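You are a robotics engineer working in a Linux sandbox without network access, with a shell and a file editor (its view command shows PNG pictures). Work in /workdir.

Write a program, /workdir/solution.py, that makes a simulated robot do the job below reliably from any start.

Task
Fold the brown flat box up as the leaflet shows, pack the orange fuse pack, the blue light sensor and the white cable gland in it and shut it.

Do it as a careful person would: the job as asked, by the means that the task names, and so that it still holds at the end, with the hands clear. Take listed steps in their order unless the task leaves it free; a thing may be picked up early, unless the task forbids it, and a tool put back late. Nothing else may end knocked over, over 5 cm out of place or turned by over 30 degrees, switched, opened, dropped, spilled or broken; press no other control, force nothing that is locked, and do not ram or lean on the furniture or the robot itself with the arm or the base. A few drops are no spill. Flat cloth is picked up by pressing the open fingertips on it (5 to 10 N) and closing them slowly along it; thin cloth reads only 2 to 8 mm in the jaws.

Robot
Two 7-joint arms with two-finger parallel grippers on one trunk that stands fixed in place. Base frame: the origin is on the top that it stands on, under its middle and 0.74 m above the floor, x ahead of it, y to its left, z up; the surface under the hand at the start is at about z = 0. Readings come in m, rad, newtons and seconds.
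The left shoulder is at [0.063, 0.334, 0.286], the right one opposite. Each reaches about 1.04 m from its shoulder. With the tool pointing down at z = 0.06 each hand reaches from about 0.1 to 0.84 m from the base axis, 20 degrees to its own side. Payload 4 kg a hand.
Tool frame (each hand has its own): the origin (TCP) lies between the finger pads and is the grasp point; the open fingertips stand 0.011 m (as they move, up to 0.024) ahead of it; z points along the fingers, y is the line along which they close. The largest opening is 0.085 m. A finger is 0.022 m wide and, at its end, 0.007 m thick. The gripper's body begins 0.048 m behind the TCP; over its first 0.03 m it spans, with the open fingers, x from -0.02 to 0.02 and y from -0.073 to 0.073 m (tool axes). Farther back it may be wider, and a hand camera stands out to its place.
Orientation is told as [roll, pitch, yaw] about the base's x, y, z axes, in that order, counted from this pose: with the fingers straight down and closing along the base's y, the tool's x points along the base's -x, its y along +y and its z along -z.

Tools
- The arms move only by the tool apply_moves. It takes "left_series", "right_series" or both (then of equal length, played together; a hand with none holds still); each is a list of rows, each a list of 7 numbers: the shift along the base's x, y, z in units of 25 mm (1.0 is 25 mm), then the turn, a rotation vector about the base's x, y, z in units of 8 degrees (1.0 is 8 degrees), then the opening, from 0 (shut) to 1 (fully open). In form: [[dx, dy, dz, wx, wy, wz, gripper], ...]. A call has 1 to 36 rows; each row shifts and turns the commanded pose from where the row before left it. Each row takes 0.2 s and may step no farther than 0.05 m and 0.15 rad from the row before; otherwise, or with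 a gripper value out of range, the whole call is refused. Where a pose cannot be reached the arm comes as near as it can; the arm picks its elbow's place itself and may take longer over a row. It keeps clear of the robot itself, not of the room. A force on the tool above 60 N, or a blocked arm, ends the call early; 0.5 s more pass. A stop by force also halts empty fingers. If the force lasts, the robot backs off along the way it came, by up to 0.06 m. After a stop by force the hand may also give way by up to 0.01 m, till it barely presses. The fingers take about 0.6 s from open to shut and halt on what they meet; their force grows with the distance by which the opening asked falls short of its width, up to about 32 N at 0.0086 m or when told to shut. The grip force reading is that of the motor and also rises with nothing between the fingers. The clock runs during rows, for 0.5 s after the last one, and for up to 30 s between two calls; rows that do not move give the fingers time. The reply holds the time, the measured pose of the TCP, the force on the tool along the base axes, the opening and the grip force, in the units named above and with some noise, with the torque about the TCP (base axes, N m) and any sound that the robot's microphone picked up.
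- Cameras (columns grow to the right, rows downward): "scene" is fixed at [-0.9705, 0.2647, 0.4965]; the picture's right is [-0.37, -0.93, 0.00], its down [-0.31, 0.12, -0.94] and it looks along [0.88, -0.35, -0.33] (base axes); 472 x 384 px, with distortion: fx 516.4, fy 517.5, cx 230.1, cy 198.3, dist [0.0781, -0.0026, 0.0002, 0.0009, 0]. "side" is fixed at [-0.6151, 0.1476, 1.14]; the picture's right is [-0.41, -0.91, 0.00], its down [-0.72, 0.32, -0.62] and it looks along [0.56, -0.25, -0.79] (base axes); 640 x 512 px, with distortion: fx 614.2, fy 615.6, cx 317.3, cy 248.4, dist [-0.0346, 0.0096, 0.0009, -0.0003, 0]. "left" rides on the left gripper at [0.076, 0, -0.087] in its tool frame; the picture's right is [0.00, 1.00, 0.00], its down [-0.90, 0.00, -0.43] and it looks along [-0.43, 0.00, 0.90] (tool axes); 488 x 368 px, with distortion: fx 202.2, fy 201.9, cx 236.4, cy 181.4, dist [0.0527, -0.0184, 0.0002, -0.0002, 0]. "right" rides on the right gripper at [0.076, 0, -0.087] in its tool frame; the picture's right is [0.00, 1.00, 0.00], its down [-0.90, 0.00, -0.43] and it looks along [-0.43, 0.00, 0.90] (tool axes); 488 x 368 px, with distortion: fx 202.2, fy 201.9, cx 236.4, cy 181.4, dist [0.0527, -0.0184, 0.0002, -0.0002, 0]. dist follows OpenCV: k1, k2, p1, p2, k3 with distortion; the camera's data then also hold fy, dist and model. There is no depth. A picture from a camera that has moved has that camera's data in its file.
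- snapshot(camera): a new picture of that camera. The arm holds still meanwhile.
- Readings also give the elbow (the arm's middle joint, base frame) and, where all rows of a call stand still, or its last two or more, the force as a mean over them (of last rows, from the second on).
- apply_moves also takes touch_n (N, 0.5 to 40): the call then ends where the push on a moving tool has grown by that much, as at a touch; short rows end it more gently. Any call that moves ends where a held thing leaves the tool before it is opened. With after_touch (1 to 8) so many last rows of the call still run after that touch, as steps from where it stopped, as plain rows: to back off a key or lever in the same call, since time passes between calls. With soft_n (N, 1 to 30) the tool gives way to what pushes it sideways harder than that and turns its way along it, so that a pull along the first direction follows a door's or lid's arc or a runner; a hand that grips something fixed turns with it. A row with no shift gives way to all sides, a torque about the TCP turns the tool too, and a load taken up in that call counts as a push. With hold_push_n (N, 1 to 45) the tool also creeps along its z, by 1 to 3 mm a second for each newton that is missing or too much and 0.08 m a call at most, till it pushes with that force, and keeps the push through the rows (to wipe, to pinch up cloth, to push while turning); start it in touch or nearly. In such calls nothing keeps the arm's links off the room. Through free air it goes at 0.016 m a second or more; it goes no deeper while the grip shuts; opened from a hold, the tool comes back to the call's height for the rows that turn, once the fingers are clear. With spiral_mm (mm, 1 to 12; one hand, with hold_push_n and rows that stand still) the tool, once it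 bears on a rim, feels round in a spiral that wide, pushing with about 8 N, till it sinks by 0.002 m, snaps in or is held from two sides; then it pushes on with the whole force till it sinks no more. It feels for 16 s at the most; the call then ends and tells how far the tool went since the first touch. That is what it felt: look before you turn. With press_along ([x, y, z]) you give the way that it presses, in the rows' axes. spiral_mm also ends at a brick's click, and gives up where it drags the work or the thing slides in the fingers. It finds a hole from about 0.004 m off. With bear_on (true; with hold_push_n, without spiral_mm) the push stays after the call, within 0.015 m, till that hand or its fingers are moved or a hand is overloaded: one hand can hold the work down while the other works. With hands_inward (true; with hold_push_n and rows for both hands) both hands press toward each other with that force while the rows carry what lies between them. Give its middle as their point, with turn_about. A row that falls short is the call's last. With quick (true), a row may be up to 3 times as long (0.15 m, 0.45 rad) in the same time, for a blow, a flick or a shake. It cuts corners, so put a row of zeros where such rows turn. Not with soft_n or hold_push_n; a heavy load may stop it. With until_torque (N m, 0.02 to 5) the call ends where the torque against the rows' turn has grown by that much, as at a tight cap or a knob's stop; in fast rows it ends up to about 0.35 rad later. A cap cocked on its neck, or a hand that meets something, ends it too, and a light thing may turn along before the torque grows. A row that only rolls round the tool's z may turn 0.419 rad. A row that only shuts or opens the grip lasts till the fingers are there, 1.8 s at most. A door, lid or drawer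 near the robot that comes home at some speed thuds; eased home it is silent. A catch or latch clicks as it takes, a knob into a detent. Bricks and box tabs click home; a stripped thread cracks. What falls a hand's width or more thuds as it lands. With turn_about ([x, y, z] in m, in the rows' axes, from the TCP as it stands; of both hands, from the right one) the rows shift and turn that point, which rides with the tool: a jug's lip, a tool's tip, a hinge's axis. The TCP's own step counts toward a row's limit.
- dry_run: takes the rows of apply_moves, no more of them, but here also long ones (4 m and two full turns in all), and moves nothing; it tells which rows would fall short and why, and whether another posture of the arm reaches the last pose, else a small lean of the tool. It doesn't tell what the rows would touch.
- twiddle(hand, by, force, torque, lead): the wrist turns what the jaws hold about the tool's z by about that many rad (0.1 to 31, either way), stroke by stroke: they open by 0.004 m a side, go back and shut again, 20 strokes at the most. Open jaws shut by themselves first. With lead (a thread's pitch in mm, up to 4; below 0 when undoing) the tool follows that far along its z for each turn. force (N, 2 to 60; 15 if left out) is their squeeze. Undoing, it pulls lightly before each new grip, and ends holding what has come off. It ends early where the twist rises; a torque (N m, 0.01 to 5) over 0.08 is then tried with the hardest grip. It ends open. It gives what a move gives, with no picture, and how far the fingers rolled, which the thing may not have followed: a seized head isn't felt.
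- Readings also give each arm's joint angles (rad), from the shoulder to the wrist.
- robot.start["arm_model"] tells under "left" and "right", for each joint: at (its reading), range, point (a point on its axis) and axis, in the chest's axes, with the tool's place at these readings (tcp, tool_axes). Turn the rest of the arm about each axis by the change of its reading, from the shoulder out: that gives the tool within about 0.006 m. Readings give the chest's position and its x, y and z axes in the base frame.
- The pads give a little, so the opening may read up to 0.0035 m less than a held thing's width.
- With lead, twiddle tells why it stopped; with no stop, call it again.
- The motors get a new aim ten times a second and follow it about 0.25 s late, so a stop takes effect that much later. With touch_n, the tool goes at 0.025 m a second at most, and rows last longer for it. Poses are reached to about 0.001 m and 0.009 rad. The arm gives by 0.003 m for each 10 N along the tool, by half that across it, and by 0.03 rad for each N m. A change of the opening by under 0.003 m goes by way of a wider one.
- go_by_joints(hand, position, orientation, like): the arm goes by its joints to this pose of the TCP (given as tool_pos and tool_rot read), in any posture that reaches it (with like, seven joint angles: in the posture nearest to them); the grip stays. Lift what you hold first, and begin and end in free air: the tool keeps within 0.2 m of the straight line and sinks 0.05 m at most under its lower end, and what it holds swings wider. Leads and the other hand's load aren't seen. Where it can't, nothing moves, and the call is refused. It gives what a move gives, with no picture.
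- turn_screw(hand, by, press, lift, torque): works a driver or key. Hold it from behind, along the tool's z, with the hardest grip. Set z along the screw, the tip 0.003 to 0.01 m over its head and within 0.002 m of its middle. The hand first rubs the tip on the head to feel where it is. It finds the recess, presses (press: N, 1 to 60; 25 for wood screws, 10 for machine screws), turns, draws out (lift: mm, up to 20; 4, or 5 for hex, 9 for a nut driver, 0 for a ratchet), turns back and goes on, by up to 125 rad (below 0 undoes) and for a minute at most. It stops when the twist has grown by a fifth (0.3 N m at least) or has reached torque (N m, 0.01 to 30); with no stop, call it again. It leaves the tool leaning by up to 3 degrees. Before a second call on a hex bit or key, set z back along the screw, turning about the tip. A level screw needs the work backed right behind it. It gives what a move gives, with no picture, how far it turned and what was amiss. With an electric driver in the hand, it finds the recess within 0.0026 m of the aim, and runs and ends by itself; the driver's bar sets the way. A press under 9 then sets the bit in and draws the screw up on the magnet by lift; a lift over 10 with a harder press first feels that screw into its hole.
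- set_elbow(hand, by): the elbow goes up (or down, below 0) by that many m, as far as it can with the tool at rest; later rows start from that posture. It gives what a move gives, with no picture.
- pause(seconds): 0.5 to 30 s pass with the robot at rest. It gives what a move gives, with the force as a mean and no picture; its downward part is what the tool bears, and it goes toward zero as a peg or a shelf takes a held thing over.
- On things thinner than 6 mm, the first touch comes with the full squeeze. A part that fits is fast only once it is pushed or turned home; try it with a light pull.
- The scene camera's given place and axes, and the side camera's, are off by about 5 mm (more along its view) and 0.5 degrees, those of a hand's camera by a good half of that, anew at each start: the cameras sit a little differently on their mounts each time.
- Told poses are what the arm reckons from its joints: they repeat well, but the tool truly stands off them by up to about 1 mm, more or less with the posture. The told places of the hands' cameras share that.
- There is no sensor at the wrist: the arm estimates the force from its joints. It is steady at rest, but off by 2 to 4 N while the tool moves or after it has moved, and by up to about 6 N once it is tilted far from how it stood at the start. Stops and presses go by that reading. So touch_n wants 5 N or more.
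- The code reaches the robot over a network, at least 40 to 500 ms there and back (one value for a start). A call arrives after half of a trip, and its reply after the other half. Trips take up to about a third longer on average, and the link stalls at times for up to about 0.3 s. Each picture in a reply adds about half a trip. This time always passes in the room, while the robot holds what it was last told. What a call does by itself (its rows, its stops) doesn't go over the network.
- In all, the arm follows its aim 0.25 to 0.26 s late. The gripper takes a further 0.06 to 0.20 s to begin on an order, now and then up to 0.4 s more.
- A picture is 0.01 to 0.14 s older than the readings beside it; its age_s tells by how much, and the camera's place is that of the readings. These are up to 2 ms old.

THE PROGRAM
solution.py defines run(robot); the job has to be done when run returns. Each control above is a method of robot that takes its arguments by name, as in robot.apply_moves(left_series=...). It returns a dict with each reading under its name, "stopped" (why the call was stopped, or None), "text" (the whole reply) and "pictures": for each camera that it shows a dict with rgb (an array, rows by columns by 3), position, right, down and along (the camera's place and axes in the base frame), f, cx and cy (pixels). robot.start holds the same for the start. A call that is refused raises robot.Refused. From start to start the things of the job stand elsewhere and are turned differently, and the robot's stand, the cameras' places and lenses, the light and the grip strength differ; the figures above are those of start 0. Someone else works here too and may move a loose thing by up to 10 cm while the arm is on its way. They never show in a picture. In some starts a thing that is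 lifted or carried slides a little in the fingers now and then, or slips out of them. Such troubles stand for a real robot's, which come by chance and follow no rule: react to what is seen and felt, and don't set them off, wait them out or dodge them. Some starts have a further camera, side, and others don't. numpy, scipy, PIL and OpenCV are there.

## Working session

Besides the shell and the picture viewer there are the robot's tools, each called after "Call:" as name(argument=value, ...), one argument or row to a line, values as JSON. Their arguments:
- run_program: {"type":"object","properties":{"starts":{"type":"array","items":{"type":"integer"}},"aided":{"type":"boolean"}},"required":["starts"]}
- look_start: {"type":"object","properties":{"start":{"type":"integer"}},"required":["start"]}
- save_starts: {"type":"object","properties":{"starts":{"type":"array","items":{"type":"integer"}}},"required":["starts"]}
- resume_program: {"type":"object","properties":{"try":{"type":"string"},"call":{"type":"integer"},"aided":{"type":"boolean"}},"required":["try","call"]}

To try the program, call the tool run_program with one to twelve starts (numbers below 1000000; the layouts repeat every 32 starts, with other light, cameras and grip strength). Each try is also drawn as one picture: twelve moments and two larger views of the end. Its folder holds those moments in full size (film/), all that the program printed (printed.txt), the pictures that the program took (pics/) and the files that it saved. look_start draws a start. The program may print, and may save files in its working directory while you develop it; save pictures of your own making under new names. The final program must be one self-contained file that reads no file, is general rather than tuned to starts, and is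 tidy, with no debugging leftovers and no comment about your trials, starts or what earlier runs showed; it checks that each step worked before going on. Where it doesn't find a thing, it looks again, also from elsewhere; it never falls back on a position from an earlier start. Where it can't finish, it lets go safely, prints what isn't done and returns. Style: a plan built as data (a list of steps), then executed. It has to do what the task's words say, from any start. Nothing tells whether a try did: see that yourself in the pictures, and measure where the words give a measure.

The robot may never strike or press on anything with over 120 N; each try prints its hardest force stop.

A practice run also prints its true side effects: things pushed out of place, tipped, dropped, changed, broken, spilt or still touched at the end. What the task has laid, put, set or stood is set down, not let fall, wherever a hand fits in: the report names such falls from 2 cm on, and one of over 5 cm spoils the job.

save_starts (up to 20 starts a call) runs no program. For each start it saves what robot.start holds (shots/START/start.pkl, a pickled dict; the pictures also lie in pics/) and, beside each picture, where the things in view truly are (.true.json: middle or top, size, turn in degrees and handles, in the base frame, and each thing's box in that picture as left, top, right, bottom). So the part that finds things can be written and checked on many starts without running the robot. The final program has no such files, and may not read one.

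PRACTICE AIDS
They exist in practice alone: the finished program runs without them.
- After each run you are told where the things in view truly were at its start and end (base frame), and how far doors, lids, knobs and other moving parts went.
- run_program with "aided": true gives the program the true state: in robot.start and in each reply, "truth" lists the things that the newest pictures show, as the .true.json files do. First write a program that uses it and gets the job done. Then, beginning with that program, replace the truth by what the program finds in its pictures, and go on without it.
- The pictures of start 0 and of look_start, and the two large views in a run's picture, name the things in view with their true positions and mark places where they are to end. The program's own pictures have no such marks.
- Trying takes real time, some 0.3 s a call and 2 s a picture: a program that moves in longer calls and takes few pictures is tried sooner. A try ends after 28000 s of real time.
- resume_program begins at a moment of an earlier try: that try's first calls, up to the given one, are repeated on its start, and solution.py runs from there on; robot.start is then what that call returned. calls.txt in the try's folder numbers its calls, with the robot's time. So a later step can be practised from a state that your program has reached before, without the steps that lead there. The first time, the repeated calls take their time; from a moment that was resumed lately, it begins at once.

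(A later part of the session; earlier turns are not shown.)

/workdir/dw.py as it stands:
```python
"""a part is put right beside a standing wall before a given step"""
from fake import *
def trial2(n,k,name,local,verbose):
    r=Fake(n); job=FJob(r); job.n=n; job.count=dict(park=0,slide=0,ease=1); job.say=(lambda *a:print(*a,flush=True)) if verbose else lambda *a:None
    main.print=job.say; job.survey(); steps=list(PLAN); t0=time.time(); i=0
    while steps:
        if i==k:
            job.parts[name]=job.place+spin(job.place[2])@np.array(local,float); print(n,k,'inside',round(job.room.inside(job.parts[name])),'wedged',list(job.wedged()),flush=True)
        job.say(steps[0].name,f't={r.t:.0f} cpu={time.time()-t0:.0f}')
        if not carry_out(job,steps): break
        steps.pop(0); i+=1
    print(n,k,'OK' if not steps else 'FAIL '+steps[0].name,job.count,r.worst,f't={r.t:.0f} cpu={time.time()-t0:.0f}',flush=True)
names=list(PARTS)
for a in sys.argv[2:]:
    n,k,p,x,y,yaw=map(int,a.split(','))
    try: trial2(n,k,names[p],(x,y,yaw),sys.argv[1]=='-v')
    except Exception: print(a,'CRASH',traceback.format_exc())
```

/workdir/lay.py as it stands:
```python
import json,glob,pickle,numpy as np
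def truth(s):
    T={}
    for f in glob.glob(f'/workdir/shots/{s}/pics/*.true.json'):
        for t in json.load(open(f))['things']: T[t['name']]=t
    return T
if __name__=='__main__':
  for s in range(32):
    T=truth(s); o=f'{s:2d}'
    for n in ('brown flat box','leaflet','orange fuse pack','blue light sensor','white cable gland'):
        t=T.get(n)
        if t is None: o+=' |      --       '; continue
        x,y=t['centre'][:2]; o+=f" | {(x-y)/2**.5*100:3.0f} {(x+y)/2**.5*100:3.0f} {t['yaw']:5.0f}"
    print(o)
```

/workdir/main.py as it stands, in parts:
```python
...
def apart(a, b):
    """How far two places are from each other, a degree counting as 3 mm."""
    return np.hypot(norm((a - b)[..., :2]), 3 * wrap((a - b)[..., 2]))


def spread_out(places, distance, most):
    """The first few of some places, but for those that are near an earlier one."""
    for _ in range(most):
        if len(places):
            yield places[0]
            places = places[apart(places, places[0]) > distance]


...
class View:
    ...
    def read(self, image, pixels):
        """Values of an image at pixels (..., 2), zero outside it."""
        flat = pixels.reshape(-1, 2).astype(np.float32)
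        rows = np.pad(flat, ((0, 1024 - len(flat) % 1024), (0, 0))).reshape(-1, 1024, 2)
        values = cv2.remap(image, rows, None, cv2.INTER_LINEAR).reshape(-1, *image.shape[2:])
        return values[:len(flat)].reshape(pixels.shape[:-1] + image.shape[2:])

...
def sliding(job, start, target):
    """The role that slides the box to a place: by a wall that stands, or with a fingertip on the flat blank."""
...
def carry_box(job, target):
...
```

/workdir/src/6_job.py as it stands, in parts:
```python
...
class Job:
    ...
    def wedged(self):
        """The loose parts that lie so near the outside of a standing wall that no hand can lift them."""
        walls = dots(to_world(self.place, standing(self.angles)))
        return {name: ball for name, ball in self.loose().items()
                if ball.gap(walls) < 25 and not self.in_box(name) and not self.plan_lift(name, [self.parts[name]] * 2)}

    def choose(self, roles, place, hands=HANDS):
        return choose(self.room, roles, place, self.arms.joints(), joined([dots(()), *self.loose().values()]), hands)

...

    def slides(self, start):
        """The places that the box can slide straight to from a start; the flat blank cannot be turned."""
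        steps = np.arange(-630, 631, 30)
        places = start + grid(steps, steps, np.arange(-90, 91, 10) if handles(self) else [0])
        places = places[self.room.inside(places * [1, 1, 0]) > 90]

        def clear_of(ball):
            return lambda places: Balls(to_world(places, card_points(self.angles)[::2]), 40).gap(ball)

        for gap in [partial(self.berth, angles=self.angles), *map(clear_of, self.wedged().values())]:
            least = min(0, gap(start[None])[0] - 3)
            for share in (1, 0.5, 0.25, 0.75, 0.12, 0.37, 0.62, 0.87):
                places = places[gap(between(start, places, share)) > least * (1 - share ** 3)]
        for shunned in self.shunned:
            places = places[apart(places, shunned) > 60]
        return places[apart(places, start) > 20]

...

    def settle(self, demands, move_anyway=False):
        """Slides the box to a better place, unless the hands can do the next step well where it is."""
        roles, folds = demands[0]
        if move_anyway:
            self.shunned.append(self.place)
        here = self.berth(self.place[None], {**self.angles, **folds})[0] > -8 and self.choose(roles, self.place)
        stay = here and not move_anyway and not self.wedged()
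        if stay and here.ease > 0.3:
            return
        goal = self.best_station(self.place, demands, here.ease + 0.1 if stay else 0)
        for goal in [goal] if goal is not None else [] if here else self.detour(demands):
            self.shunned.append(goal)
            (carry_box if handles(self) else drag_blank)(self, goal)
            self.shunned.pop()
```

```bash
cd /workdir && python3 - <<'E'
p='src/6_job.py'; s=open(p).read()
def rep(a,b,n=1):
    global s
    assert s.count(a)==n,(a,s.count(a)); s=s.replace(a,b)
rep('''    def slides(self, start):
        """The places that the box can slide straight to from a start; the flat blank cannot be turned."""
''','''    def slides(self, start, avoided=()):
        """The places that the box can slide straight to, well off some balls; the flat blank cannot be turned."""
''')
rep("*map(clear_of, self.wedged().values())]:","*map(clear_of, avoided)]:")
rep('''        stay = here and not move_anyway and not self.wedged()
''','''        stay = here and not move_anyway
''')
rep('''    def settle(self, demands, move_anyway=False):
        """Slides the box to a better place, unless the hands can do the next step well where it is."""
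''','''    def unwedge(self):
        """Slides the box the shortest way off the wedged parts, if there are any."""
        if wedged := self.wedged():
            places = self.slides(self.place, wedged.values())
            for goal in spread_out(places[np.argsort(apart(places, self.place))], 45, 25):
                if self.choose([sliding(self, self.place, goal)], self.place):
                    return carry_box(self, goal)

    def settle(self, demands, move_anyway=False):
        """Slides the box to a better place, unless the hands can do the next step well where it is."""
        self.unwedge()
''')
open(p,'w').write(s)
E
./build; (python3 dw.py -v 11,9,2,114,0,90 > w1.txt 2>&1 &
python3 dw.py -q 0,12,0,-121,10,90 3,7,1,0,-104,0 > w2.txt 2>&1; wait); tail -n +22 w1.txt; cat w2.txt
```

```text
    at [ 572. -104.   48.] ease 1.00 [('r', 52, np.float64(0.09)), ('l', 4, np.float64(0.05))]
11 9 inside 258 wedged ['white cable gland']
fold the lid's wings t=518 cpu=33
    slide to [ 424. -125.   48.] ease 1.00 [('r', 19, np.float64(0.48))]
   park white cable gland [566.  10. 138.] [780. 112. 138.] right
    slide to [ 699. -104.   -2.] ease 1.00 [('r', 19, np.float64(0.18))]
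    at [ 699. -104.   -2.] ease 1.00 [('l', 9, np.float64(0.24)), ('r', 0, np.float64(0.02))]
fold the lid's flap t=642 cpu=54
    at [ 699. -104.   -2.] ease 1.00 [('r', 116, np.float64(0.12)), ('l', 20, np.float64(0.21))]
fold the back wall up t=692 cpu=57
    at [ 699. -104.   -2.] ease 1.00 [('r', 1, np.float64(0.07))]
pack the orange fuse pack t=721 cpu=59
pack the blue light sensor t=746 cpu=62
pack the white cable gland t=772 cpu=65
shut the lid t=794 cpu=68
    slide to [530. -19.  28.] ease 1.00 [('r', 15, np.float64(0.01))]
    at [530. -19.  28.] ease 1.00 [('l', 7, np.float64(0.18)), ('r', 0, np.float64(0.02))]
11 9 OK {'park': 3, 'slide': 5, 'ease': np.float64(0.39)} {'joint': 25, 'room': 38, 'arms': 15} t=864 cpu=73
0 12 inside 170 wedged ['orange fuse pack']
0 12 OK {'park': 3, 'slide': 6, 'ease': np.float64(0.63)} {'joint': 23, 'room': 32, 'arms': 2} t=869 cpu=71
3 7 inside 307 wedged ['blue light sensor']
3 7 OK {'park': 3, 'slide': 4, 'ease': np.float64(0.46)} {'joint': 27, 'room': 32, 'arms': 29} t=833 cpu=64
```

```bash
cd /workdir && (python3 fake.py 5 8 21 12 13 14 > f_a.txt 2>&1 &
python3 fake.py 22 31 11 15 16 17 > f_b.txt 2>&1; wait); cat f_a.txt f_b.txt; python3 unused.py; awk 'length>120' main.py
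```

```text
5 OK {'park': 6, 'slide': 7, 'ease': np.float64(0.28)} {'joint': 11, 'room': 13, 'arms': 14} t=1099 cpu=50
8 OK {'park': 3, 'slide': 8, 'ease': np.float64(0.49)} {'joint': 8, 'room': 24, 'arms': 5} t=1036 cpu=52
21 OK {'park': 1, 'slide': 4, 'ease': np.float64(0.57)} {'joint': 9, 'room': 33, 'arms': 4} t=800 cpu=32
12 OK {'park': 2, 'slide': 3, 'ease': np.float64(0.3)} {'joint': 13, 'room': 30, 'arms': 19} t=794 cpu=48
13 OK {'park': 3, 'slide': 6, 'ease': np.float64(0.96)} {'joint': 23, 'room': 48, 'arms': 23} t=889 cpu=63
14 OK {'park': 2, 'slide': 3, 'ease': np.float64(0.71)} {'joint': 20, 'room': 43, 'arms': 29} t=826 cpu=44
22 OK {'park': 3, 'slide': 3, 'ease': np.float64(0.42)} {'joint': 16, 'room': 26, 'arms': 10} t=885 cpu=33
31 OK {'park': 2, 'slide': 2, 'ease': np.float64(0.56)} {'joint': 11, 'room': 35, 'arms': 2} t=812 cpu=40
11 OK {'park': 2, 'slide': 4, 'ease': np.float64(0.39)} {'joint': 25, 'room': 45, 'arms': 15} t=824 cpu=48
15 OK {'park': 2, 'slide': 3, 'ease': np.float64(0.68)} {'joint': 15, 'room': 34, 'arms': 9} t=822 cpu=44
   NEG room -6 left ['bring:60', 'bring:1303', 'open_to:1157', 'move:1113', 'call:1088', 'apply_moves:31']
16 OK {'park': 2, 'slide': 2, 'ease': np.float64(0.89)} {'joint': 15, 'room': -6, 'arms': 12} t=782 cpu=35
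17 OK {'park': 2, 'slide': 3, 'ease': np.float64(0.96)} {'joint': 23, 'room': 48, 'arms': 9} t=782 cpu=48
unused def run
```

```bash
cd /workdir && cp main.py main_073.py && cp main.py solution.py && (nohup python3 fake.py 0 1 2 3 4 6 7 9 10 18 19 20 23 24 25 26 27 28 29 30 > f_a.txt 2>&1 &)
```

```text
(no output)
```

Call:
run_program(
  starts=[172,173,174,175,176,177,178,179,180,181,182,183],
)

```text
start 172: the program ran to its end; ended at 900 s after 430 calls; force stops 0; side effects: none; picture: runs/073_start172/film.png
truly, at the start (base frame, m): brown flat box middle [0.301, -0.373, 0.002], turned 25.0 degrees; orange fuse pack middle [0.446, -0.619, 0.009], turned 34.0 degrees; brown flat box inside top [0.3, -0.372, 0.003], turned 25.0 degrees; blue light sensor middle [0.531, -0.343, 0.009], turned -62.0 degrees; white cable gland middle [0.583, -0.467, 0.01], turned -38.0 degrees; leaflet middle [0.504, -0.078, 0.133], turned -39.0 degrees; brown flat box right front ear middle [0.456, -0.42, 0.002], turned to -0.0 degrees (shut 90.0, open 0.0); brown flat box wall top middle [0.358, -0.497, 0.002], turned to -0.0 degrees (shut 90.0, open 0.0); brown flat box front wall middle [0.346, -0.471, 0.002], turned to -0.0 degrees (shut 90.0, open 0.0); brown flat box inner wall middle [0.37, -0.523, 0.002], turned to -0.0 degrees (shut 90.0, open 0.0); brown flat box right side middle [0.411, -0.322, 0.002], turned to 0.0 degrees (shut 90.0, open 0.0); brown flat box left front ear middle [0.235, -0.522, 0.002], turned to -0.0 degrees (shut 90.0, open 0.0); brown flat box right back ear middle [0.367, -0.225, 0.002], turned to 0.0 degrees (shut 90.0, open 0.0); brown flat box left side middle [0.19, -0.425, 0.002], turned to 0.0 degrees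 (shut 90.0, open 0.0); brown flat box right lid wing middle [0.313, -0.134, 0.002], turned to 0.0 degrees (shut 90.0, open 0.0); brown flat box back wall middle [0.256, -0.276, 0.002], turned to -0.0 degrees (shut 90.0, open 0.0)
truly, at the end (base frame, m): brown flat box middle [0.362, -0.391, 0.002], turned 42.0 degrees; orange fuse pack middle [0.334, -0.423, 0.012], turned 41.0 degrees; brown flat box inside top [0.361, -0.389, 0.003], turned 42.0 degrees; blue light sensor middle [0.392, -0.369, 0.012], turned -137.0 degrees; white cable gland middle [0.34, -0.361, 0.013], turned -49.0 degrees; brown flat box wall top middle [0.415, -0.449, 0.053], turned to 85.7 degrees (shut 90.0, open 0.0); brown flat box front wall middle [0.417, -0.451, 0.027], turned to 89.5 degrees (shut 90.0, open 0.0); brown flat box inner wall middle [0.412, -0.446, 0.028], turned to 93.5 degrees (shut 90.0, open 0.0); brown flat box lid middle [0.357, -0.385, 0.049], turned to 94.7 degrees (shut 90.0, open 0.0); brown flat box lid flap middle [0.409, -0.443, 0.025], turned to 85.0 degrees (shut 90.0, open 0.0); brown flat box back wall middle [0.307, -0.329, 0.027], turned to 87.7 degrees (shut 90.0, open 0.0); brown flat box left front ear middle [0.365, -0.494, 0.027], turned to 89.6 degrees (shut 90.0, open 0.0); brown flat box right front ear middle [0.465, -0.404, 0.027], turned to 89.6 degrees (shut 90.0, open 0.0); brown flat box right back ear middle [0.36, -0.287, 0.027], turned to 89.5 degrees (shut 90.0, open 0.0); brown flat box left back ear middle [0.259, -0.377, 0.027], turned to 89.5 degrees (shut 90.0, open 0.0); brown flat box right lid wing middle [0.425, -0.328, 0.03], turned to 98.7 degrees (shut 90.0, open 0.0)
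truly, parts that move: brown flat box right front ear turns from 90 (shut) to 0 (open) degrees: -0 at the start, -24.4 to 146.5 on the way, 89.6 at the end; brown flat box wall top turns from 90 (shut) to 0 (open) degrees: -0 at the start, -0 to 98.2 on the way, 85.7 at the end; brown flat box front wall turns from 90 (shut) to 0 (open) degrees: -0 at the start, -0.1 to 91.1 on the way, 89.5 at the end; brown flat box inner wall turns from 90 (shut) to 0 (open) degrees: -0 at the start, -0 to 111.2 on the way, 93.5 at the end; brown flat box right side turns from 90 (shut) to 0 (open) degrees: 0 at the start, 0 to 146.9 on the way, 88.9 at the end; brown flat box left front ear turns from 90 (shut) to 0 (open) degrees: -0 at the start, -36.8 to 145.9 on the way, 89.6 at the end; brown flat box right back ear turns from 90 (shut) to 0 (open) degrees: 0 at the start, -24.6 to 148.6 on the way, 89.5 at the end; brown flat box left side turns from 90 (shut) to 0 (open) degrees: 0 at the start, 0 to 150.9 on the way, 90.2 at the end
done: fold the sides up
done: turn the left back ear in
done: turn the right back ear in
done: turn the left front ear in
done: turn the right front ear in
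done: crease the front wall
done: roll the inner wall in and lock its tabs
done: see that the left back ear is still in
done: see that the right back ear is still in
done: fold the lid's wings
done: fold the lid's flap
done: fold the back wall up
done: pack the orange fuse pack
done: pack the blue light sensor
done: pack the white cable gland
done: shut the lid

start 173: the program ran to its end; ended at 1039 s after 449 calls; force stops 0; side effects: none; picture: runs/073_start173/film.png
truly, at the start (base frame, m): brown flat box middle [0.191, -0.212, 0.002], turned 44.0 degrees; orange fuse pack middle [0.329, -0.494, 0.009], turned 84.0 degrees; brown flat box inside top [0.19, -0.211, 0.003], turned 44.0 degrees; blue light sensor middle [0.245, -0.525, 0.009], turned -26.0 degrees; white cable gland middle [0.421, -0.393, 0.01], turned -33.0 degrees; brown flat box right front ear middle [0.353, -0.205, 0.002], turned to -0.0 degrees (shut 90.0, open 0.0); leaflet middle [0.285, 0.082, 0.133], turned -38.0 degrees; brown flat box right side middle [0.279, -0.127, 0.002], turned to 0.0 degrees (shut 90.0, open 0.0); brown flat box inner wall middle [0.305, -0.33, 0.002], turned to -0.0 degrees (shut 90.0, open 0.0); brown flat box wall top middle [0.285, -0.31, 0.002], turned to -0.0 degrees (shut 90.0, open 0.0); brown flat box front wall middle [0.265, -0.289, 0.002], turned to -0.0 degrees (shut 90.0, open 0.0); brown flat box right back ear middle [0.204, -0.051, 0.002], turned to 0.0 degrees (shut 90.0, open 0.0); brown flat box left front ear middle [0.178, -0.374, 0.002], turned to -0.0 degrees (shut 90.0, open 0.0)
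truly, at the end (base frame, m): brown flat box middle [0.418, -0.347, 0.002], turned 34.0 degrees; brown flat box inside top [0.417, -0.345, 0.003], turned 34.0 degrees; blue light sensor middle [0.462, -0.324, 0.012], turned 34.0 degrees; white cable gland middle [0.396, -0.316, 0.013], turned -56.0 degrees; brown flat box wall top middle [0.462, -0.412, 0.053], turned to 88.5 degrees (shut 90.0, open 0.0); brown flat box front wall middle [0.464, -0.415, 0.027], turned to 89.4 degrees (shut 90.0, open 0.0); brown flat box inner wall middle [0.46, -0.409, 0.028], turned to 90.7 degrees (shut 90.0, open 0.0); brown flat box lid middle [0.414, -0.341, 0.05], turned to 94.5 degrees (shut 90.0, open 0.0); brown flat box lid flap middle [0.458, -0.405, 0.025], turned to 85.2 degrees (shut 90.0, open 0.0); brown flat box back wall middle [0.372, -0.278, 0.027], turned to 87.7 degrees (shut 90.0, open 0.0); brown flat box right front ear middle [0.518, -0.374, 0.027], turned to 89.6 degrees (shut 90.0, open 0.0); brown flat box right back ear middle [0.431, -0.244, 0.027], turned to 89.6 degrees (shut 90.0, open 0.0); brown flat box left back ear middle [0.318, -0.32, 0.027], turned to 89.6 degrees (shut 90.0, open 0.0); brown flat box right lid wing middle [0.49, -0.293, 0.03], turned to 98.4 degrees (shut 90.0, open 0.0); brown flat box left lid wing middle [0.342, -0.393, 0.03], turned to 97.7 degrees (shut 90.0, open 0.0); brown flat box right side middle [0.498, -0.293, 0.027], turned to 89.6 degrees (shut 90.0, open 0.0)
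truly, parts that move: brown flat box right front ear turns from 90 (shut) to 0 (open) degrees: -0 at the start, -27.8 to 147.9 on the way, 89.6 at the end; brown flat box right side turns from 90 (shut) to 0 (open) degrees: 0 at the start, 0 to 148.2 on the way, 89.6 at the end; brown flat box inner wall turns from 90 (shut) to 0 (open) degrees: -0 at the start, -0 to 108.1 on the way, 90.7 at the end; brown flat box wall top turns from 90 (shut) to 0 (open) degrees: -0 at the start, -0.1 to 98.1 on the way, 88.5 at the end; brown flat box front wall turns from 90 (shut) to 0 (open) degrees: -0 at the start, -0.2 to 90.6 on the way, 89.4 at the end; brown flat box right back ear turns from 90 (shut) to 0 (open) degrees: 0 at the start, -27.8 to 145.9 on the way, 89.6 at the end; brown flat box left front ear turns from 90 (shut) to 0 (open) degrees: -0 at the start, -40.1 to 149.6 on the way, 89.6 at the end; brown flat box back wall turns from 90 (shut) to 0 (open) degrees: -0 at the start, -0.1 to 90.5 on the way, 87.7 at the end
done: fold the sides up
done: turn the left back ear in
done: turn the right back ear in
done: turn the left front ear in
done: turn the right front ear in
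done: crease the front wall
done: roll the inner wall in and lock its tabs
done: see that the left back ear is still in
done: see that the right back ear is still in
done: fold the lid's wings
done: fold the lid's flap
done: fold the back wall up
done: pack the orange fuse pack
done: pack the blue light sensor
done: pack the white cable gland
done: shut the lid

start 174: the program ran to its end; ended at 943 s after 433 calls; force stops 0; side effects: none; picture: runs/073_start174/film.png
truly, at the start (base frame, m): brown flat box middle [0.325, -0.393, 0.002], turned 43.0 degrees; orange fuse pack middle [0.55, -0.579, 0.009], turned 122.0 degrees; brown flat box inside top [0.324, -0.392, 0.003], turned 43.0 degrees; blue light sensor middle [0.468, -0.624, 0.009], turned -83.0 degrees; white cable gland middle [0.588, -0.413, 0.01], turned -51.0 degrees; leaflet middle [0.51, -0.116, 0.133], turned -39.0 degrees; brown flat box inner wall middle [0.436, -0.514, 0.002], turned to -0.0 degrees (shut 90.0, open 0.0); brown flat box wall top middle [0.417, -0.493, 0.002], turned to -0.0 degrees (shut 90.0, open 0.0); brown flat box front wall middle [0.398, -0.472, 0.002], turned to -0.0 degrees (shut 90.0, open 0.0); brown flat box left front ear middle [0.308, -0.555, 0.002], turned to -0.0 degrees (shut 90.0, open 0.0); brown flat box right front ear middle [0.487, -0.389, 0.002], turned to -0.0 degrees (shut 90.0, open 0.0); brown flat box left side middle [0.235, -0.476, 0.002], turned to 0.0 degrees (shut 90.0, open 0.0); brown flat box right side middle [0.414, -0.31, 0.002], turned to 0.0 degrees (shut 90.0, open 0.0); brown flat box back wall middle [0.252, -0.314, 0.002], turned to -0.0 degrees (shut 90.0, open 0.0); brown flat box left back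 ear middle [0.163, -0.398, 0.002], turned to 0.0 degrees (shut 90.0, open 0.0); brown flat box right back ear middle [0.342, -0.232, 0.002], turned to 0.0 degrees (shut 90.0, open 0.0)
truly, at the end (base frame, m): brown flat box middle [0.358, -0.383, 0.002], turned 38.0 degrees; orange fuse pack middle [0.329, -0.416, 0.012], turned 38.0 degrees; brown flat box inside top [0.357, -0.382, 0.003], turned 38.0 degrees; blue light sensor middle [0.388, -0.366, 0.012], turned -142.0 degrees; white cable gland middle [0.335, -0.356, 0.013], turned -51.0 degrees; brown flat box wall top middle [0.406, -0.445, 0.053], turned to 87.7 degrees (shut 90.0, open 0.0); brown flat box front wall middle [0.408, -0.447, 0.027], turned to 89.4 degrees (shut 90.0, open 0.0); brown flat box lid middle [0.354, -0.378, 0.049], turned to 94.2 degrees (shut 90.0, open 0.0); brown flat box inner wall middle [0.404, -0.442, 0.028], turned to 91.5 degrees (shut 90.0, open 0.0); brown flat box lid flap middle [0.401, -0.438, 0.025], turned to 85.6 degrees (shut 90.0, open 0.0); brown flat box back wall middle [0.307, -0.318, 0.027], turned to 88.2 degrees (shut 90.0, open 0.0); brown flat box left front ear middle [0.353, -0.486, 0.027], turned to 89.6 degrees (shut 90.0, open 0.0); brown flat box right front ear middle [0.459, -0.403, 0.027], turned to 89.6 degrees (shut 90.0, open 0.0); brown flat box left back ear middle [0.256, -0.364, 0.027], turned to 89.8 degrees (shut 90.0, open 0.0); brown flat box right back ear middle [0.363, -0.279, 0.027], turned to 89.5 degrees (shut 90.0, open 0.0); brown flat box left lid wing middle [0.285, -0.435, 0.03], turned to 96.0 degrees (shut 90.0, open 0.0)
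truly, parts that move: brown flat box inner wall turns from 90 (shut) to 0 (open) degrees: -0 at the start, -0 to 108.5 on the way, 91.5 at the end; brown flat box wall top turns from 90 (shut) to 0 (open) degrees: -0 at the start, -0 to 98.5 on the way, 87.7 at the end; brown flat box front wall turns from 90 (shut) to 0 (open) degrees: -0 at the start, -0.1 to 90.9 on the way, 89.4 at the end; brown flat box left front ear turns from 90 (shut) to 0 (open) degrees: -0 at the start, -33.8 to 144.2 on the way, 89.6 at the end; brown flat box right front ear turns from 90 (shut) to 0 (open) degrees: -0 at the start, -25.6 to 149.8 on the way, 89.6 at the end; brown flat box left side turns from 90 (shut) to 0 (open) degrees: 0 at the start, 0 to 150.1 on the way, 89.1 at the end; brown flat box right side turns from 90 (shut) to 0 (open) degrees: 0 at the start, 0 to 147.4 on the way, 89 at the end; brown flat box back wall turns from 90 (shut) to 0 (open) degrees: -0 at the start, -0.2 to 90.5 on the way, 88.2 at the end
done: fold the sides up
done: turn the left back ear in
done: turn the right back ear in
done: turn the left front ear in
done: turn the right front ear in
done: crease the front wall
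done: roll the inner wall in and lock its tabs
done: see that the left back ear is still in
done: see that the right back ear is still in
fold the lid's wings: not yet as it should be
done: fold the lid's wings
done: fold the lid's flap
done: fold the back wall up
done: pack the orange fuse pack
done: pack the blue light sensor
done: pack the white cable gland
done: shut the lid

start 175: the program ran to its end; ended at 916 s after 417 calls; force stops 0; side effects: none; picture: runs/073_start175/film.png
truly, at the start (base frame, m): brown flat box middle [0.283, -0.359, 0.002], turned 57.0 degrees; orange fuse pack middle [0.634, -0.437, 0.009], turned 48.0 degrees; brown flat box inside top [0.282, -0.359, 0.003], turned 57.0 degrees; blue light sensor middle [0.411, -0.638, 0.009], turned -105.0 degrees; white cable gland middle [0.449, -0.563, 0.01], turned -66.0 degrees; leaflet middle [0.467, -0.079, 0.133], turned -35.0 degrees; brown flat box left front ear middle [0.308, -0.52, 0.002], turned to -0.0 degrees (shut 90.0, open 0.0); brown flat box inner wall middle [0.422, -0.448, 0.002], turned to -0.0 degrees (shut 90.0, open 0.0); brown flat box wall top middle [0.398, -0.433, 0.002], turned to -0.0 degrees (shut 90.0, open 0.0); brown flat box front wall middle [0.373, -0.417, 0.002], turned to -0.0 degrees (shut 90.0, open 0.0); brown flat box left side middle [0.217, -0.462, 0.002], turned to 0.0 degrees (shut 90.0, open 0.0); brown flat box right front ear middle [0.44, -0.315, 0.002], turned to -0.0 degrees (shut 90.0, open 0.0); brown flat box right side middle [0.349, -0.257, 0.002], turned to 0.0 degrees (shut 90.0, open 0.0)
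truly, at the end (base frame, m): brown flat box middle [0.42, -0.359, 0.002], turned 37.0 degrees; orange fuse pack middle [0.388, -0.39, 0.012], turned 37.0 degrees; brown flat box inside top [0.419, -0.358, 0.003], turned 37.0 degrees; blue light sensor middle [0.448, -0.344, 0.012], turned -144.0 degrees; white cable gland middle [0.398, -0.329, 0.013], turned -53.0 degrees; brown flat box wall top middle [0.467, -0.423, 0.053], turned to 86.8 degrees (shut 90.0, open 0.0); brown flat box front wall middle [0.469, -0.425, 0.027], turned to 89.4 degrees (shut 90.0, open 0.0); brown flat box lid middle [0.416, -0.354, 0.049], turned to 94.6 degrees (shut 90.0, open 0.0); brown flat box inner wall middle [0.464, -0.419, 0.028], turned to 92.4 degrees (shut 90.0, open 0.0); brown flat box lid flap middle [0.462, -0.416, 0.025], turned to 85.2 degrees (shut 90.0, open 0.0); brown flat box back wall middle [0.371, -0.293, 0.027], turned to 87.9 degrees (shut 90.0, open 0.0); brown flat box left front ear middle [0.412, -0.463, 0.027], turned to 89.6 degrees (shut 90.0, open 0.0); brown flat box right front ear middle [0.521, -0.382, 0.027], turned to 89.6 degrees (shut 90.0, open 0.0); brown flat box left back ear middle [0.318, -0.337, 0.027], turned to 89.5 degrees (shut 90.0, open 0.0); brown flat box right back ear middle [0.428, -0.256, 0.027], turned to 89.5 degrees (shut 90.0, open 0.0); brown flat box left lid wing middle [0.346, -0.409, 0.03], turned to 99.8 degrees (shut 90.0, open 0.0)
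truly, parts that move: brown flat box left front ear turns from 90 (shut) to 0 (open) degrees: -0 at the start, -49.9 to 146.4 on the way, 89.6 at the end; brown flat box inner wall turns from 90 (shut) to 0 (open) degrees: -0 at the start, -0 to 109.2 on the way, 92.4 at the end; brown flat box wall top turns from 90 (shut) to 0 (open) degrees: -0 at the start, -0 to 98.7 on the way, 86.8 at the end; brown flat box front wall turns from 90 (shut) to 0 (open) degrees: -0 at the start, -0.1 to 90.6 on the way, 89.4 at the end; brown flat box left side turns from 90 (shut) to 0 (open) degrees: 0 at the start, 0 to 154.6 on the way, 89.2 at the end; brown flat box right front ear turns from 90 (shut) to 0 (open) degrees: -0 at the start, -30.8 to 147.5 on the way, 89.6 at the end; brown flat box right side turns from 90 (shut) to 0 (open) degrees: 0 at the start, 0 to 149.3 on the way, 90 at the end; brown flat box right back ear turns from 90 (shut) to 0 (open) degrees: 0 at the start, -31.2 to 148.6 on the way, 89.5 at the end
done: fold the sides up
done: turn the left back ear in
done: turn the right back ear in
done: turn the left front ear in
done: turn the right front ear in
done: crease the front wall
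done: roll the inner wall in and lock its tabs
done: see that the left back ear is still in
done: see that the right back ear is still in
moving the orange fuse pack: the fingers are empty
done: fold the lid's wings
done: fold the lid's flap
done: fold the back wall up
done: pack the orange fuse pack
done: pack the blue light sensor
done: pack the white cable gland
done: shut the lid

start 176: the program ran to its end; ended at 935 s after 402 calls; force stops 0; side effects: none; picture: runs/073_start176/film.png
truly, at the start (base frame, m): brown flat box middle [0.358, -0.433, 0.002], turned 69.0 degrees; orange fuse pack middle [0.629, -0.543, 0.009], turned 68.0 degrees; brown flat box inside top [0.357, -0.432, 0.003], turned 69.0 degrees; blue light sensor middle [0.627, -0.412, 0.009], turned 5.0 degrees; white cable gland middle [0.465, -0.587, 0.01], turned -41.0 degrees; leaflet middle [0.494, -0.124, 0.133], turned -36.0 degrees; brown flat box front wall middle [0.459, -0.471, 0.002], turned to -0.0 degrees (shut 90.0, open 0.0); brown flat box left front ear middle [0.415, -0.585, 0.002], turned to -0.0 degrees (shut 90.0, open 0.0); brown flat box wall top middle [0.486, -0.481, 0.002], turned to 0.0 degrees (shut 90.0, open 0.0); brown flat box inner wall middle [0.512, -0.491, 0.002], turned to 0.0 degrees (shut 90.0, open 0.0); brown flat box left side middle [0.315, -0.547, 0.002], turned to 0.0 degrees (shut 90.0, open 0.0); brown flat box right front ear middle [0.502, -0.357, 0.002], turned to -0.0 degrees (shut 90.0, open 0.0); brown flat box right side middle [0.402, -0.318, 0.002], turned to 0.0 degrees (shut 90.0, open 0.0); brown flat box back wall middle [0.258, -0.394, 0.002], turned to -0.0 degrees (shut 90.0, open 0.0); brown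 flat box left back ear middle [0.215, -0.508, 0.002], turned to 0.0 degrees (shut 90.0, open 0.0); brown flat box right back ear middle [0.302, -0.28, 0.002], turned to 0.0 degrees (shut 90.0, open 0.0)
truly, at the end (base frame, m): brown flat box middle [0.379, -0.389, 0.002], turned 29.0 degrees; orange fuse pack middle [0.344, -0.411, 0.012], turned 29.0 degrees; brown flat box inside top [0.379, -0.388, 0.003], turned 29.0 degrees; blue light sensor middle [0.426, -0.369, 0.012], turned 28.0 degrees; white cable gland middle [0.364, -0.355, 0.013], turned -61.0 degrees; brown flat box wall top middle [0.417, -0.458, 0.053], turned to 88.9 degrees (shut 90.0, open 0.0); brown flat box front wall middle [0.419, -0.461, 0.027], turned to 89.4 degrees (shut 90.0, open 0.0); brown flat box inner wall middle [0.415, -0.455, 0.028], turned to 90.3 degrees (shut 90.0, open 0.0); brown flat box lid middle [0.376, -0.383, 0.049], turned to 94.6 degrees (shut 90.0, open 0.0); brown flat box lid flap middle [0.413, -0.451, 0.025], turned to 85.1 degrees (shut 90.0, open 0.0); brown flat box back wall middle [0.34, -0.317, 0.027], turned to 87.8 degrees (shut 90.0, open 0.0); brown flat box right front ear middle [0.476, -0.426, 0.027], turned to 89.6 degrees (shut 90.0, open 0.0); brown flat box left front ear middle [0.358, -0.491, 0.027], turned to 89.6 degrees (shut 90.0, open 0.0); brown flat box right back ear middle [0.402, -0.288, 0.027], turned to 89.8 degrees (shut 90.0, open 0.0); brown flat box left back ear middle [0.282, -0.353, 0.027], turned to 89.5 degrees (shut 90.0, open 0.0); brown flat box right lid wing middle [0.456, -0.343, 0.03], turned to 98.6 degrees (shut 90.0, open 0.0)
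truly, parts that move: brown flat box front wall turns from 90 (shut) to 0 (open) degrees: -0 at the start, -0.1 to 90.6 on the way, 89.4 at the end; brown flat box left front ear turns from 90 (shut) to 0 (open) degrees: -0 at the start, -43.3 to 145.3 on the way, 89.6 at the end; brown flat box wall top turns from 90 (shut) to 0 (open) degrees: 0 at the start, 0 to 98.2 on the way, 88.9 at the end; brown flat box inner wall turns from 90 (shut) to 0 (open) degrees: 0 at the start, 0 to 109.8 on the way, 90.3 at the end; brown flat box left side turns from 90 (shut) to 0 (open) degrees: 0 at the start, 0 to 152.7 on the way, 89.6 at the end; brown flat box right front ear turns from 90 (shut) to 0 (open) degrees: -0 at the start, -28.7 to 147.1 on the way, 89.6 at the end; brown flat box right side turns from 90 (shut) to 0 (open) degrees: 0 at the start, 0 to 148.7 on the way, 89.1 at the end; brown flat box back wall turns from 90 (shut) to 0 (open) degrees: -0 at the start, -0.1 to 90.5 on the way, 87.8 at the end
done: fold the sides up
done: turn the left back ear in
done: turn the right back ear in
done: turn the left front ear in
done: turn the right front ear in
done: crease the front wall
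done: roll the inner wall in and lock its tabs
done: see that the left back ear is still in
done: see that the right back ear is still in
done: fold the lid's wings
done: fold the lid's flap
done: fold the back wall up
done: pack the orange fuse pack
moving the blue light sensor: stopped in row 7 (right hand): the held thing left the tool; the commanded pose is now the measured one
done: pack the blue light sensor
done: pack the white cable gland
done: shut the lid

start 177: the program ran to its end; ended at 927 s after 423 calls; force stops 0; side effects: none; picture: runs/073_start177/film.png
truly, at the start (base frame, m): brown flat box middle [0.276, -0.357, 0.002], turned 64.0 degrees; orange fuse pack middle [0.639, -0.52, 0.009], turned -157.0 degrees; brown flat box inside top [0.275, -0.356, 0.003], turned 64.0 degrees; blue light sensor middle [0.5, -0.552, 0.009], turned 136.0 degrees; white cable gland middle [0.524, -0.395, 0.01], turned -5.0 degrees; brown flat box inner wall middle [0.424, -0.43, 0.002], turned to -0.0 degrees (shut 90.0, open 0.0); leaflet middle [0.543, -0.11, 0.133], turned -45.0 degrees; brown flat box wall top middle [0.398, -0.417, 0.002], turned to -0.0 degrees (shut 90.0, open 0.0); brown flat box front wall middle [0.373, -0.404, 0.002], turned to -0.0 degrees (shut 90.0, open 0.0); brown flat box left front ear middle [0.318, -0.514, 0.002], turned to -0.0 degrees (shut 90.0, open 0.0); brown flat box right front ear middle [0.427, -0.295, 0.002], turned to -0.0 degrees (shut 90.0, open 0.0); brown flat box left side middle [0.222, -0.466, 0.002], turned to 0.0 degrees (shut 90.0, open 0.0); brown flat box right side middle [0.331, -0.247, 0.002], turned to 0.0 degrees (shut 90.0, open 0.0); brown flat box right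 back ear middle [0.235, -0.2, 0.002], turned to 0.0 degrees (shut 90.0, open 0.0); brown flat box back wall middle [0.18, -0.309, 0.002], turned to -0.0 degrees (shut 90.0, open 0.0); brown flat box left back ear middle [0.127, -0.418, 0.002], turned to 0.0 degrees (shut 90.0, open 0.0)
truly, at the end (base frame, m): brown flat box middle [0.351, -0.389, 0.002], turned 4.0 degrees; orange fuse pack middle [0.309, -0.396, 0.012], turned -176.0 degrees; brown flat box inside top [0.351, -0.387, 0.003], turned 4.0 degrees; blue light sensor middle [0.389, -0.39, 0.012], turned -178.0 degrees; white cable gland middle [0.348, -0.342, 0.013], turned -86.0 degrees; brown flat box wall top middle [0.356, -0.467, 0.053], turned to 88.6 degrees (shut 90.0, open 0.0); brown flat box front wall middle [0.356, -0.471, 0.027], turned to 89.4 degrees (shut 90.0, open 0.0); brown flat box lid middle [0.351, -0.382, 0.049], turned to 94.4 degrees (shut 90.0, open 0.0); brown flat box inner wall middle [0.356, -0.464, 0.028], turned to 90.6 degrees (shut 90.0, open 0.0); brown flat box lid flap middle [0.356, -0.459, 0.025], turned to 85.5 degrees (shut 90.0, open 0.0); brown flat box back wall middle [0.346, -0.307, 0.027], turned to 88.1 degrees (shut 90.0, open 0.0); brown flat box right front ear middle [0.423, -0.463, 0.027], turned to 89.6 degrees (shut 90.0, open 0.0); brown flat box left front ear middle [0.289, -0.472, 0.027], turned to 89.6 degrees (shut 90.0, open 0.0); brown flat box right back ear middle [0.414, -0.307, 0.027], turned to 90.1 degrees (shut 90.0, open 0.0); brown flat box left back ear middle [0.278, -0.315, 0.027], turned to 89.5 degrees (shut 90.0, open 0.0); brown flat box right lid wing middle [0.44, -0.379, 0.03], turned to 98.7 degrees (shut 90.0,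 open 0.0)
truly, parts that move: brown flat box inner wall turns from 90 (shut) to 0 (open) degrees: -0 at the start, -0 to 106.6 on the way, 90.6 at the end; brown flat box wall top turns from 90 (shut) to 0 (open) degrees: -0 at the start, -0 to 98.2 on the way, 88.6 at the end; brown flat box front wall turns from 90 (shut) to 0 (open) degrees: -0 at the start, -0.1 to 90.6 on the way, 89.4 at the end; brown flat box left front ear turns from 90 (shut) to 0 (open) degrees: -0 at the start, -46.5 to 148.2 on the way, 89.6 at the end; brown flat box right front ear turns from 90 (shut) to 0 (open) degrees: -0 at the start, -32.7 to 148.2 on the way, 89.6 at the end; brown flat box left side turns from 90 (shut) to 0 (open) degrees: 0 at the start, 0 to 153.6 on the way, 89.6 at the end; brown flat box right side turns from 90 (shut) to 0 (open) degrees: 0 at the start, 0 to 149.8 on the way, 89.1 at the end; brown flat box right back ear turns from 90 (shut) to 0 (open) degrees: 0 at the start, -33.1 to 147.4 on the way, 90.1 at the end
done: fold the sides up
moving the white cable gland: stopped in row 33 (right hand): the held thing left the tool; the commanded pose is now the measured one
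turn the left back ear in: no hand can take the white cable gland to its place
turn the left back ear in: not yet as it should be
done: turn the left back ear in
done: turn the right back ear in
done: turn the left front ear in
done: turn the right front ear in
done: crease the front wall
done: roll the inner wall in and lock its tabs
done: see that the left back ear is still in
done: see that the right back ear is still in
done: fold the lid's wings
done: fold the lid's flap
done: fold the back wall up
done: pack the orange fuse pack
done: pack the blue light sensor
done: pack the white cable gland
done: shut the lid

start 178: the program ran to its end; ended at 900 s after 393 calls; force stops 0; side effects: none; picture: runs/073_start178/film.png
truly, at the start (base frame, m): brown flat box middle [0.279, -0.381, 0.002], turned 70.0 degrees; orange fuse pack middle [0.509, -0.659, 0.009], turned 132.0 degrees; brown flat box inside top [0.277, -0.381, 0.003], turned 70.0 degrees; blue light sensor middle [0.496, -0.454, 0.009], turned 19.0 degrees; white cable gland middle [0.59, -0.477, 0.01], turned -1.0 degrees; leaflet middle [0.532, -0.089, 0.133], turned -43.0 degrees; brown flat box left front ear middle [0.339, -0.532, 0.002], turned to -0.0 degrees (shut 90.0, open 0.0); brown flat box inner wall middle [0.434, -0.437, 0.002], turned to -0.0 degrees (shut 90.0, open 0.0); brown flat box wall top middle [0.407, -0.427, 0.002], turned to -0.0 degrees (shut 90.0, open 0.0); brown flat box front wall middle [0.38, -0.417, 0.002], turned to -0.0 degrees (shut 90.0, open 0.0); brown flat box right side middle [0.32, -0.266, 0.002], turned to 0.0 degrees (shut 90.0, open 0.0); brown flat box right back ear middle [0.219, -0.23, 0.002], turned to 0.0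 degrees (shut 90.0, open 0.0); brown flat box right front ear middle [0.421, -0.303, 0.002], turned to -0.0 degrees (shut 90.0, open 0.0); brown flat box left side middle [0.238, -0.496, 0.002], turned to 0.0 degrees (shut 90.0, open 0.0); brown flat box right lid wing middle [0.116, -0.205, 0.002], turned to 0.0 degrees (shut 90.0, open 0.0); brown flat box left back ear middle [0.137, -0.46, 0.002], turned to 0.0 degrees (shut 90.0, open 0.0)
truly, at the end (base frame, m): brown flat box middle [0.377, -0.382, 0.002], turned 12.0 degrees; orange fuse pack middle [0.34, -0.395, 0.012], turned -168.0 degrees; brown flat box inside top [0.376, -0.38, 0.003], turned 12.0 degrees; blue light sensor middle [0.427, -0.377, 0.012], turned 12.0 degrees; white cable gland middle [0.369, -0.346, 0.013], turned -78.0 degrees; brown flat box wall top middle [0.393, -0.459, 0.052], turned to 91.2 degrees (shut 90.0, open 0.0); brown flat box front wall middle [0.393, -0.462, 0.027], turned to 89.4 degrees (shut 90.0, open 0.0); brown flat box inner wall middle [0.392, -0.455, 0.027], turned to 88.0 degrees (shut 90.0, open 0.0); brown flat box lid middle [0.375, -0.375, 0.049], turned to 94.8 degrees (shut 90.0, open 0.0); brown flat box lid flap middle [0.391, -0.451, 0.025], turned to 85.0 degrees (shut 90.0, open 0.0); brown flat box back wall middle [0.36, -0.301, 0.027], turned to 87.7 degrees (shut 90.0, open 0.0); brown flat box right front ear middle [0.458, -0.445, 0.027], turned to 89.6 degrees (shut 90.0, open 0.0); brown flat box left front ear middle [0.327, -0.472, 0.027], turned to 89.6 degrees (shut 90.0, open 0.0); brown flat box right back ear middle [0.428, -0.291, 0.027], turned to 89.5 degrees (shut 90.0, open 0.0); brown flat box left back ear middle [0.294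, -0.319, 0.027], turned to 89.5 degrees (shut 90.0, open 0.0); brown flat box right lid wing middle [0.463, -0.359, 0.03], turned to 98.8 degrees (shut 90.0, open 0.0)
truly, parts that move: brown flat box left front ear turns from 90 (shut) to 0 (open) degrees: -0 at the start, -52 to 149.2 on the way, 89.6 at the end; brown flat box inner wall turns from 90 (shut) to 0 (open) degrees: -0 at the start, -0 to 105.6 on the way, 88 at the end; brown flat box wall top turns from 90 (shut) to 0 (open) degrees: -0 at the start, -0 to 98.1 on the way, 91.2 at the end; brown flat box front wall turns from 90 (shut) to 0 (open) degrees: -0 at the start, -0.1 to 90.6 on the way, 89.4 at the end; brown flat box right side turns from 90 (shut) to 0 (open) degrees: 0 at the start, -0.1 to 149.5 on the way, 89.3 at the end; brown flat box right back ear turns from 90 (shut) to 0 (open) degrees: 0 at the start, -32.2 to 149.7 on the way, 89.5 at the end; brown flat box right front ear turns from 90 (shut) to 0 (open) degrees: -0 at the start, -31.8 to 145.2 on the way, 89.6 at the end; brown flat box left side turns from 90 (shut) to 0 (open) degrees: 0 at the start, 0 to 155.2 on the way, 89.8 at the end
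done: fold the sides up
done: turn the left back ear in
done: turn the right back ear in
done: turn the left front ear in
done: turn the right front ear in
done: crease the front wall
done: roll the inner wall in and lock its tabs
done: see that the left back ear is still in
done: see that the right back ear is still in
done: fold the lid's wings
done: fold the lid's flap
done: fold the back wall up
done: pack the orange fuse pack
done: pack the blue light sensor
done: pack the white cable gland
done: shut the lid

start 179: the program ran to its end; ended at 1011 s after 442 calls; force stops 0; side effects: none; picture: runs/073_start179/film.png
truly, at the start (base frame, m): brown flat box middle [0.252, -0.28, 0.002], turned 43.0 degrees; orange fuse pack middle [0.384, -0.541, 0.009], turned 100.0 degrees; brown flat box inside top [0.251, -0.279, 0.003], turned 43.0 degrees; blue light sensor middle [0.531, -0.35, 0.009], turned 116.0 degrees; white cable gland middle [0.501, -0.448, 0.01], turned -22.0 degrees; leaflet middle [0.354, 0.036, 0.133], turned -26.0 degrees; brown flat box right back ear middle [0.268, -0.119, 0.002], turned to 0.0 degrees (shut 90.0, open 0.0); brown flat box right side middle [0.341, -0.197, 0.002], turned to 0.0 degrees (shut 90.0, open 0.0); brown flat box right lid wing middle [0.189, -0.048, 0.002], turned to 0.0 degrees (shut 90.0, open 0.0); brown flat box inner wall middle [0.364, -0.401, 0.002], turned to -0.0 degrees (shut 90.0, open 0.0); brown flat box wall top middle [0.344, -0.38, 0.002], turned to -0.0 degrees (shut 90.0, open 0.0); brown flat box left front ear middle [0.236, -0.442, 0.002], turned to -0.0 degrees (shut 90.0, open 0.0); brown flat box front wall middle [0.325, -0.359, 0.002], turned to -0.0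 degrees (shut 90.0, open 0.0); brown flat box right front ear middle [0.414, -0.276, 0.002], turned to -0.0 degrees (shut 90.0, open 0.0); brown flat box back wall middle [0.179, -0.202, 0.002], turned to -0.0 degrees (shut 90.0, open 0.0); brown flat box lid middle [0.109, -0.127, 0.002], turned to 0.0 degrees (shut 90.0, open 0.0)
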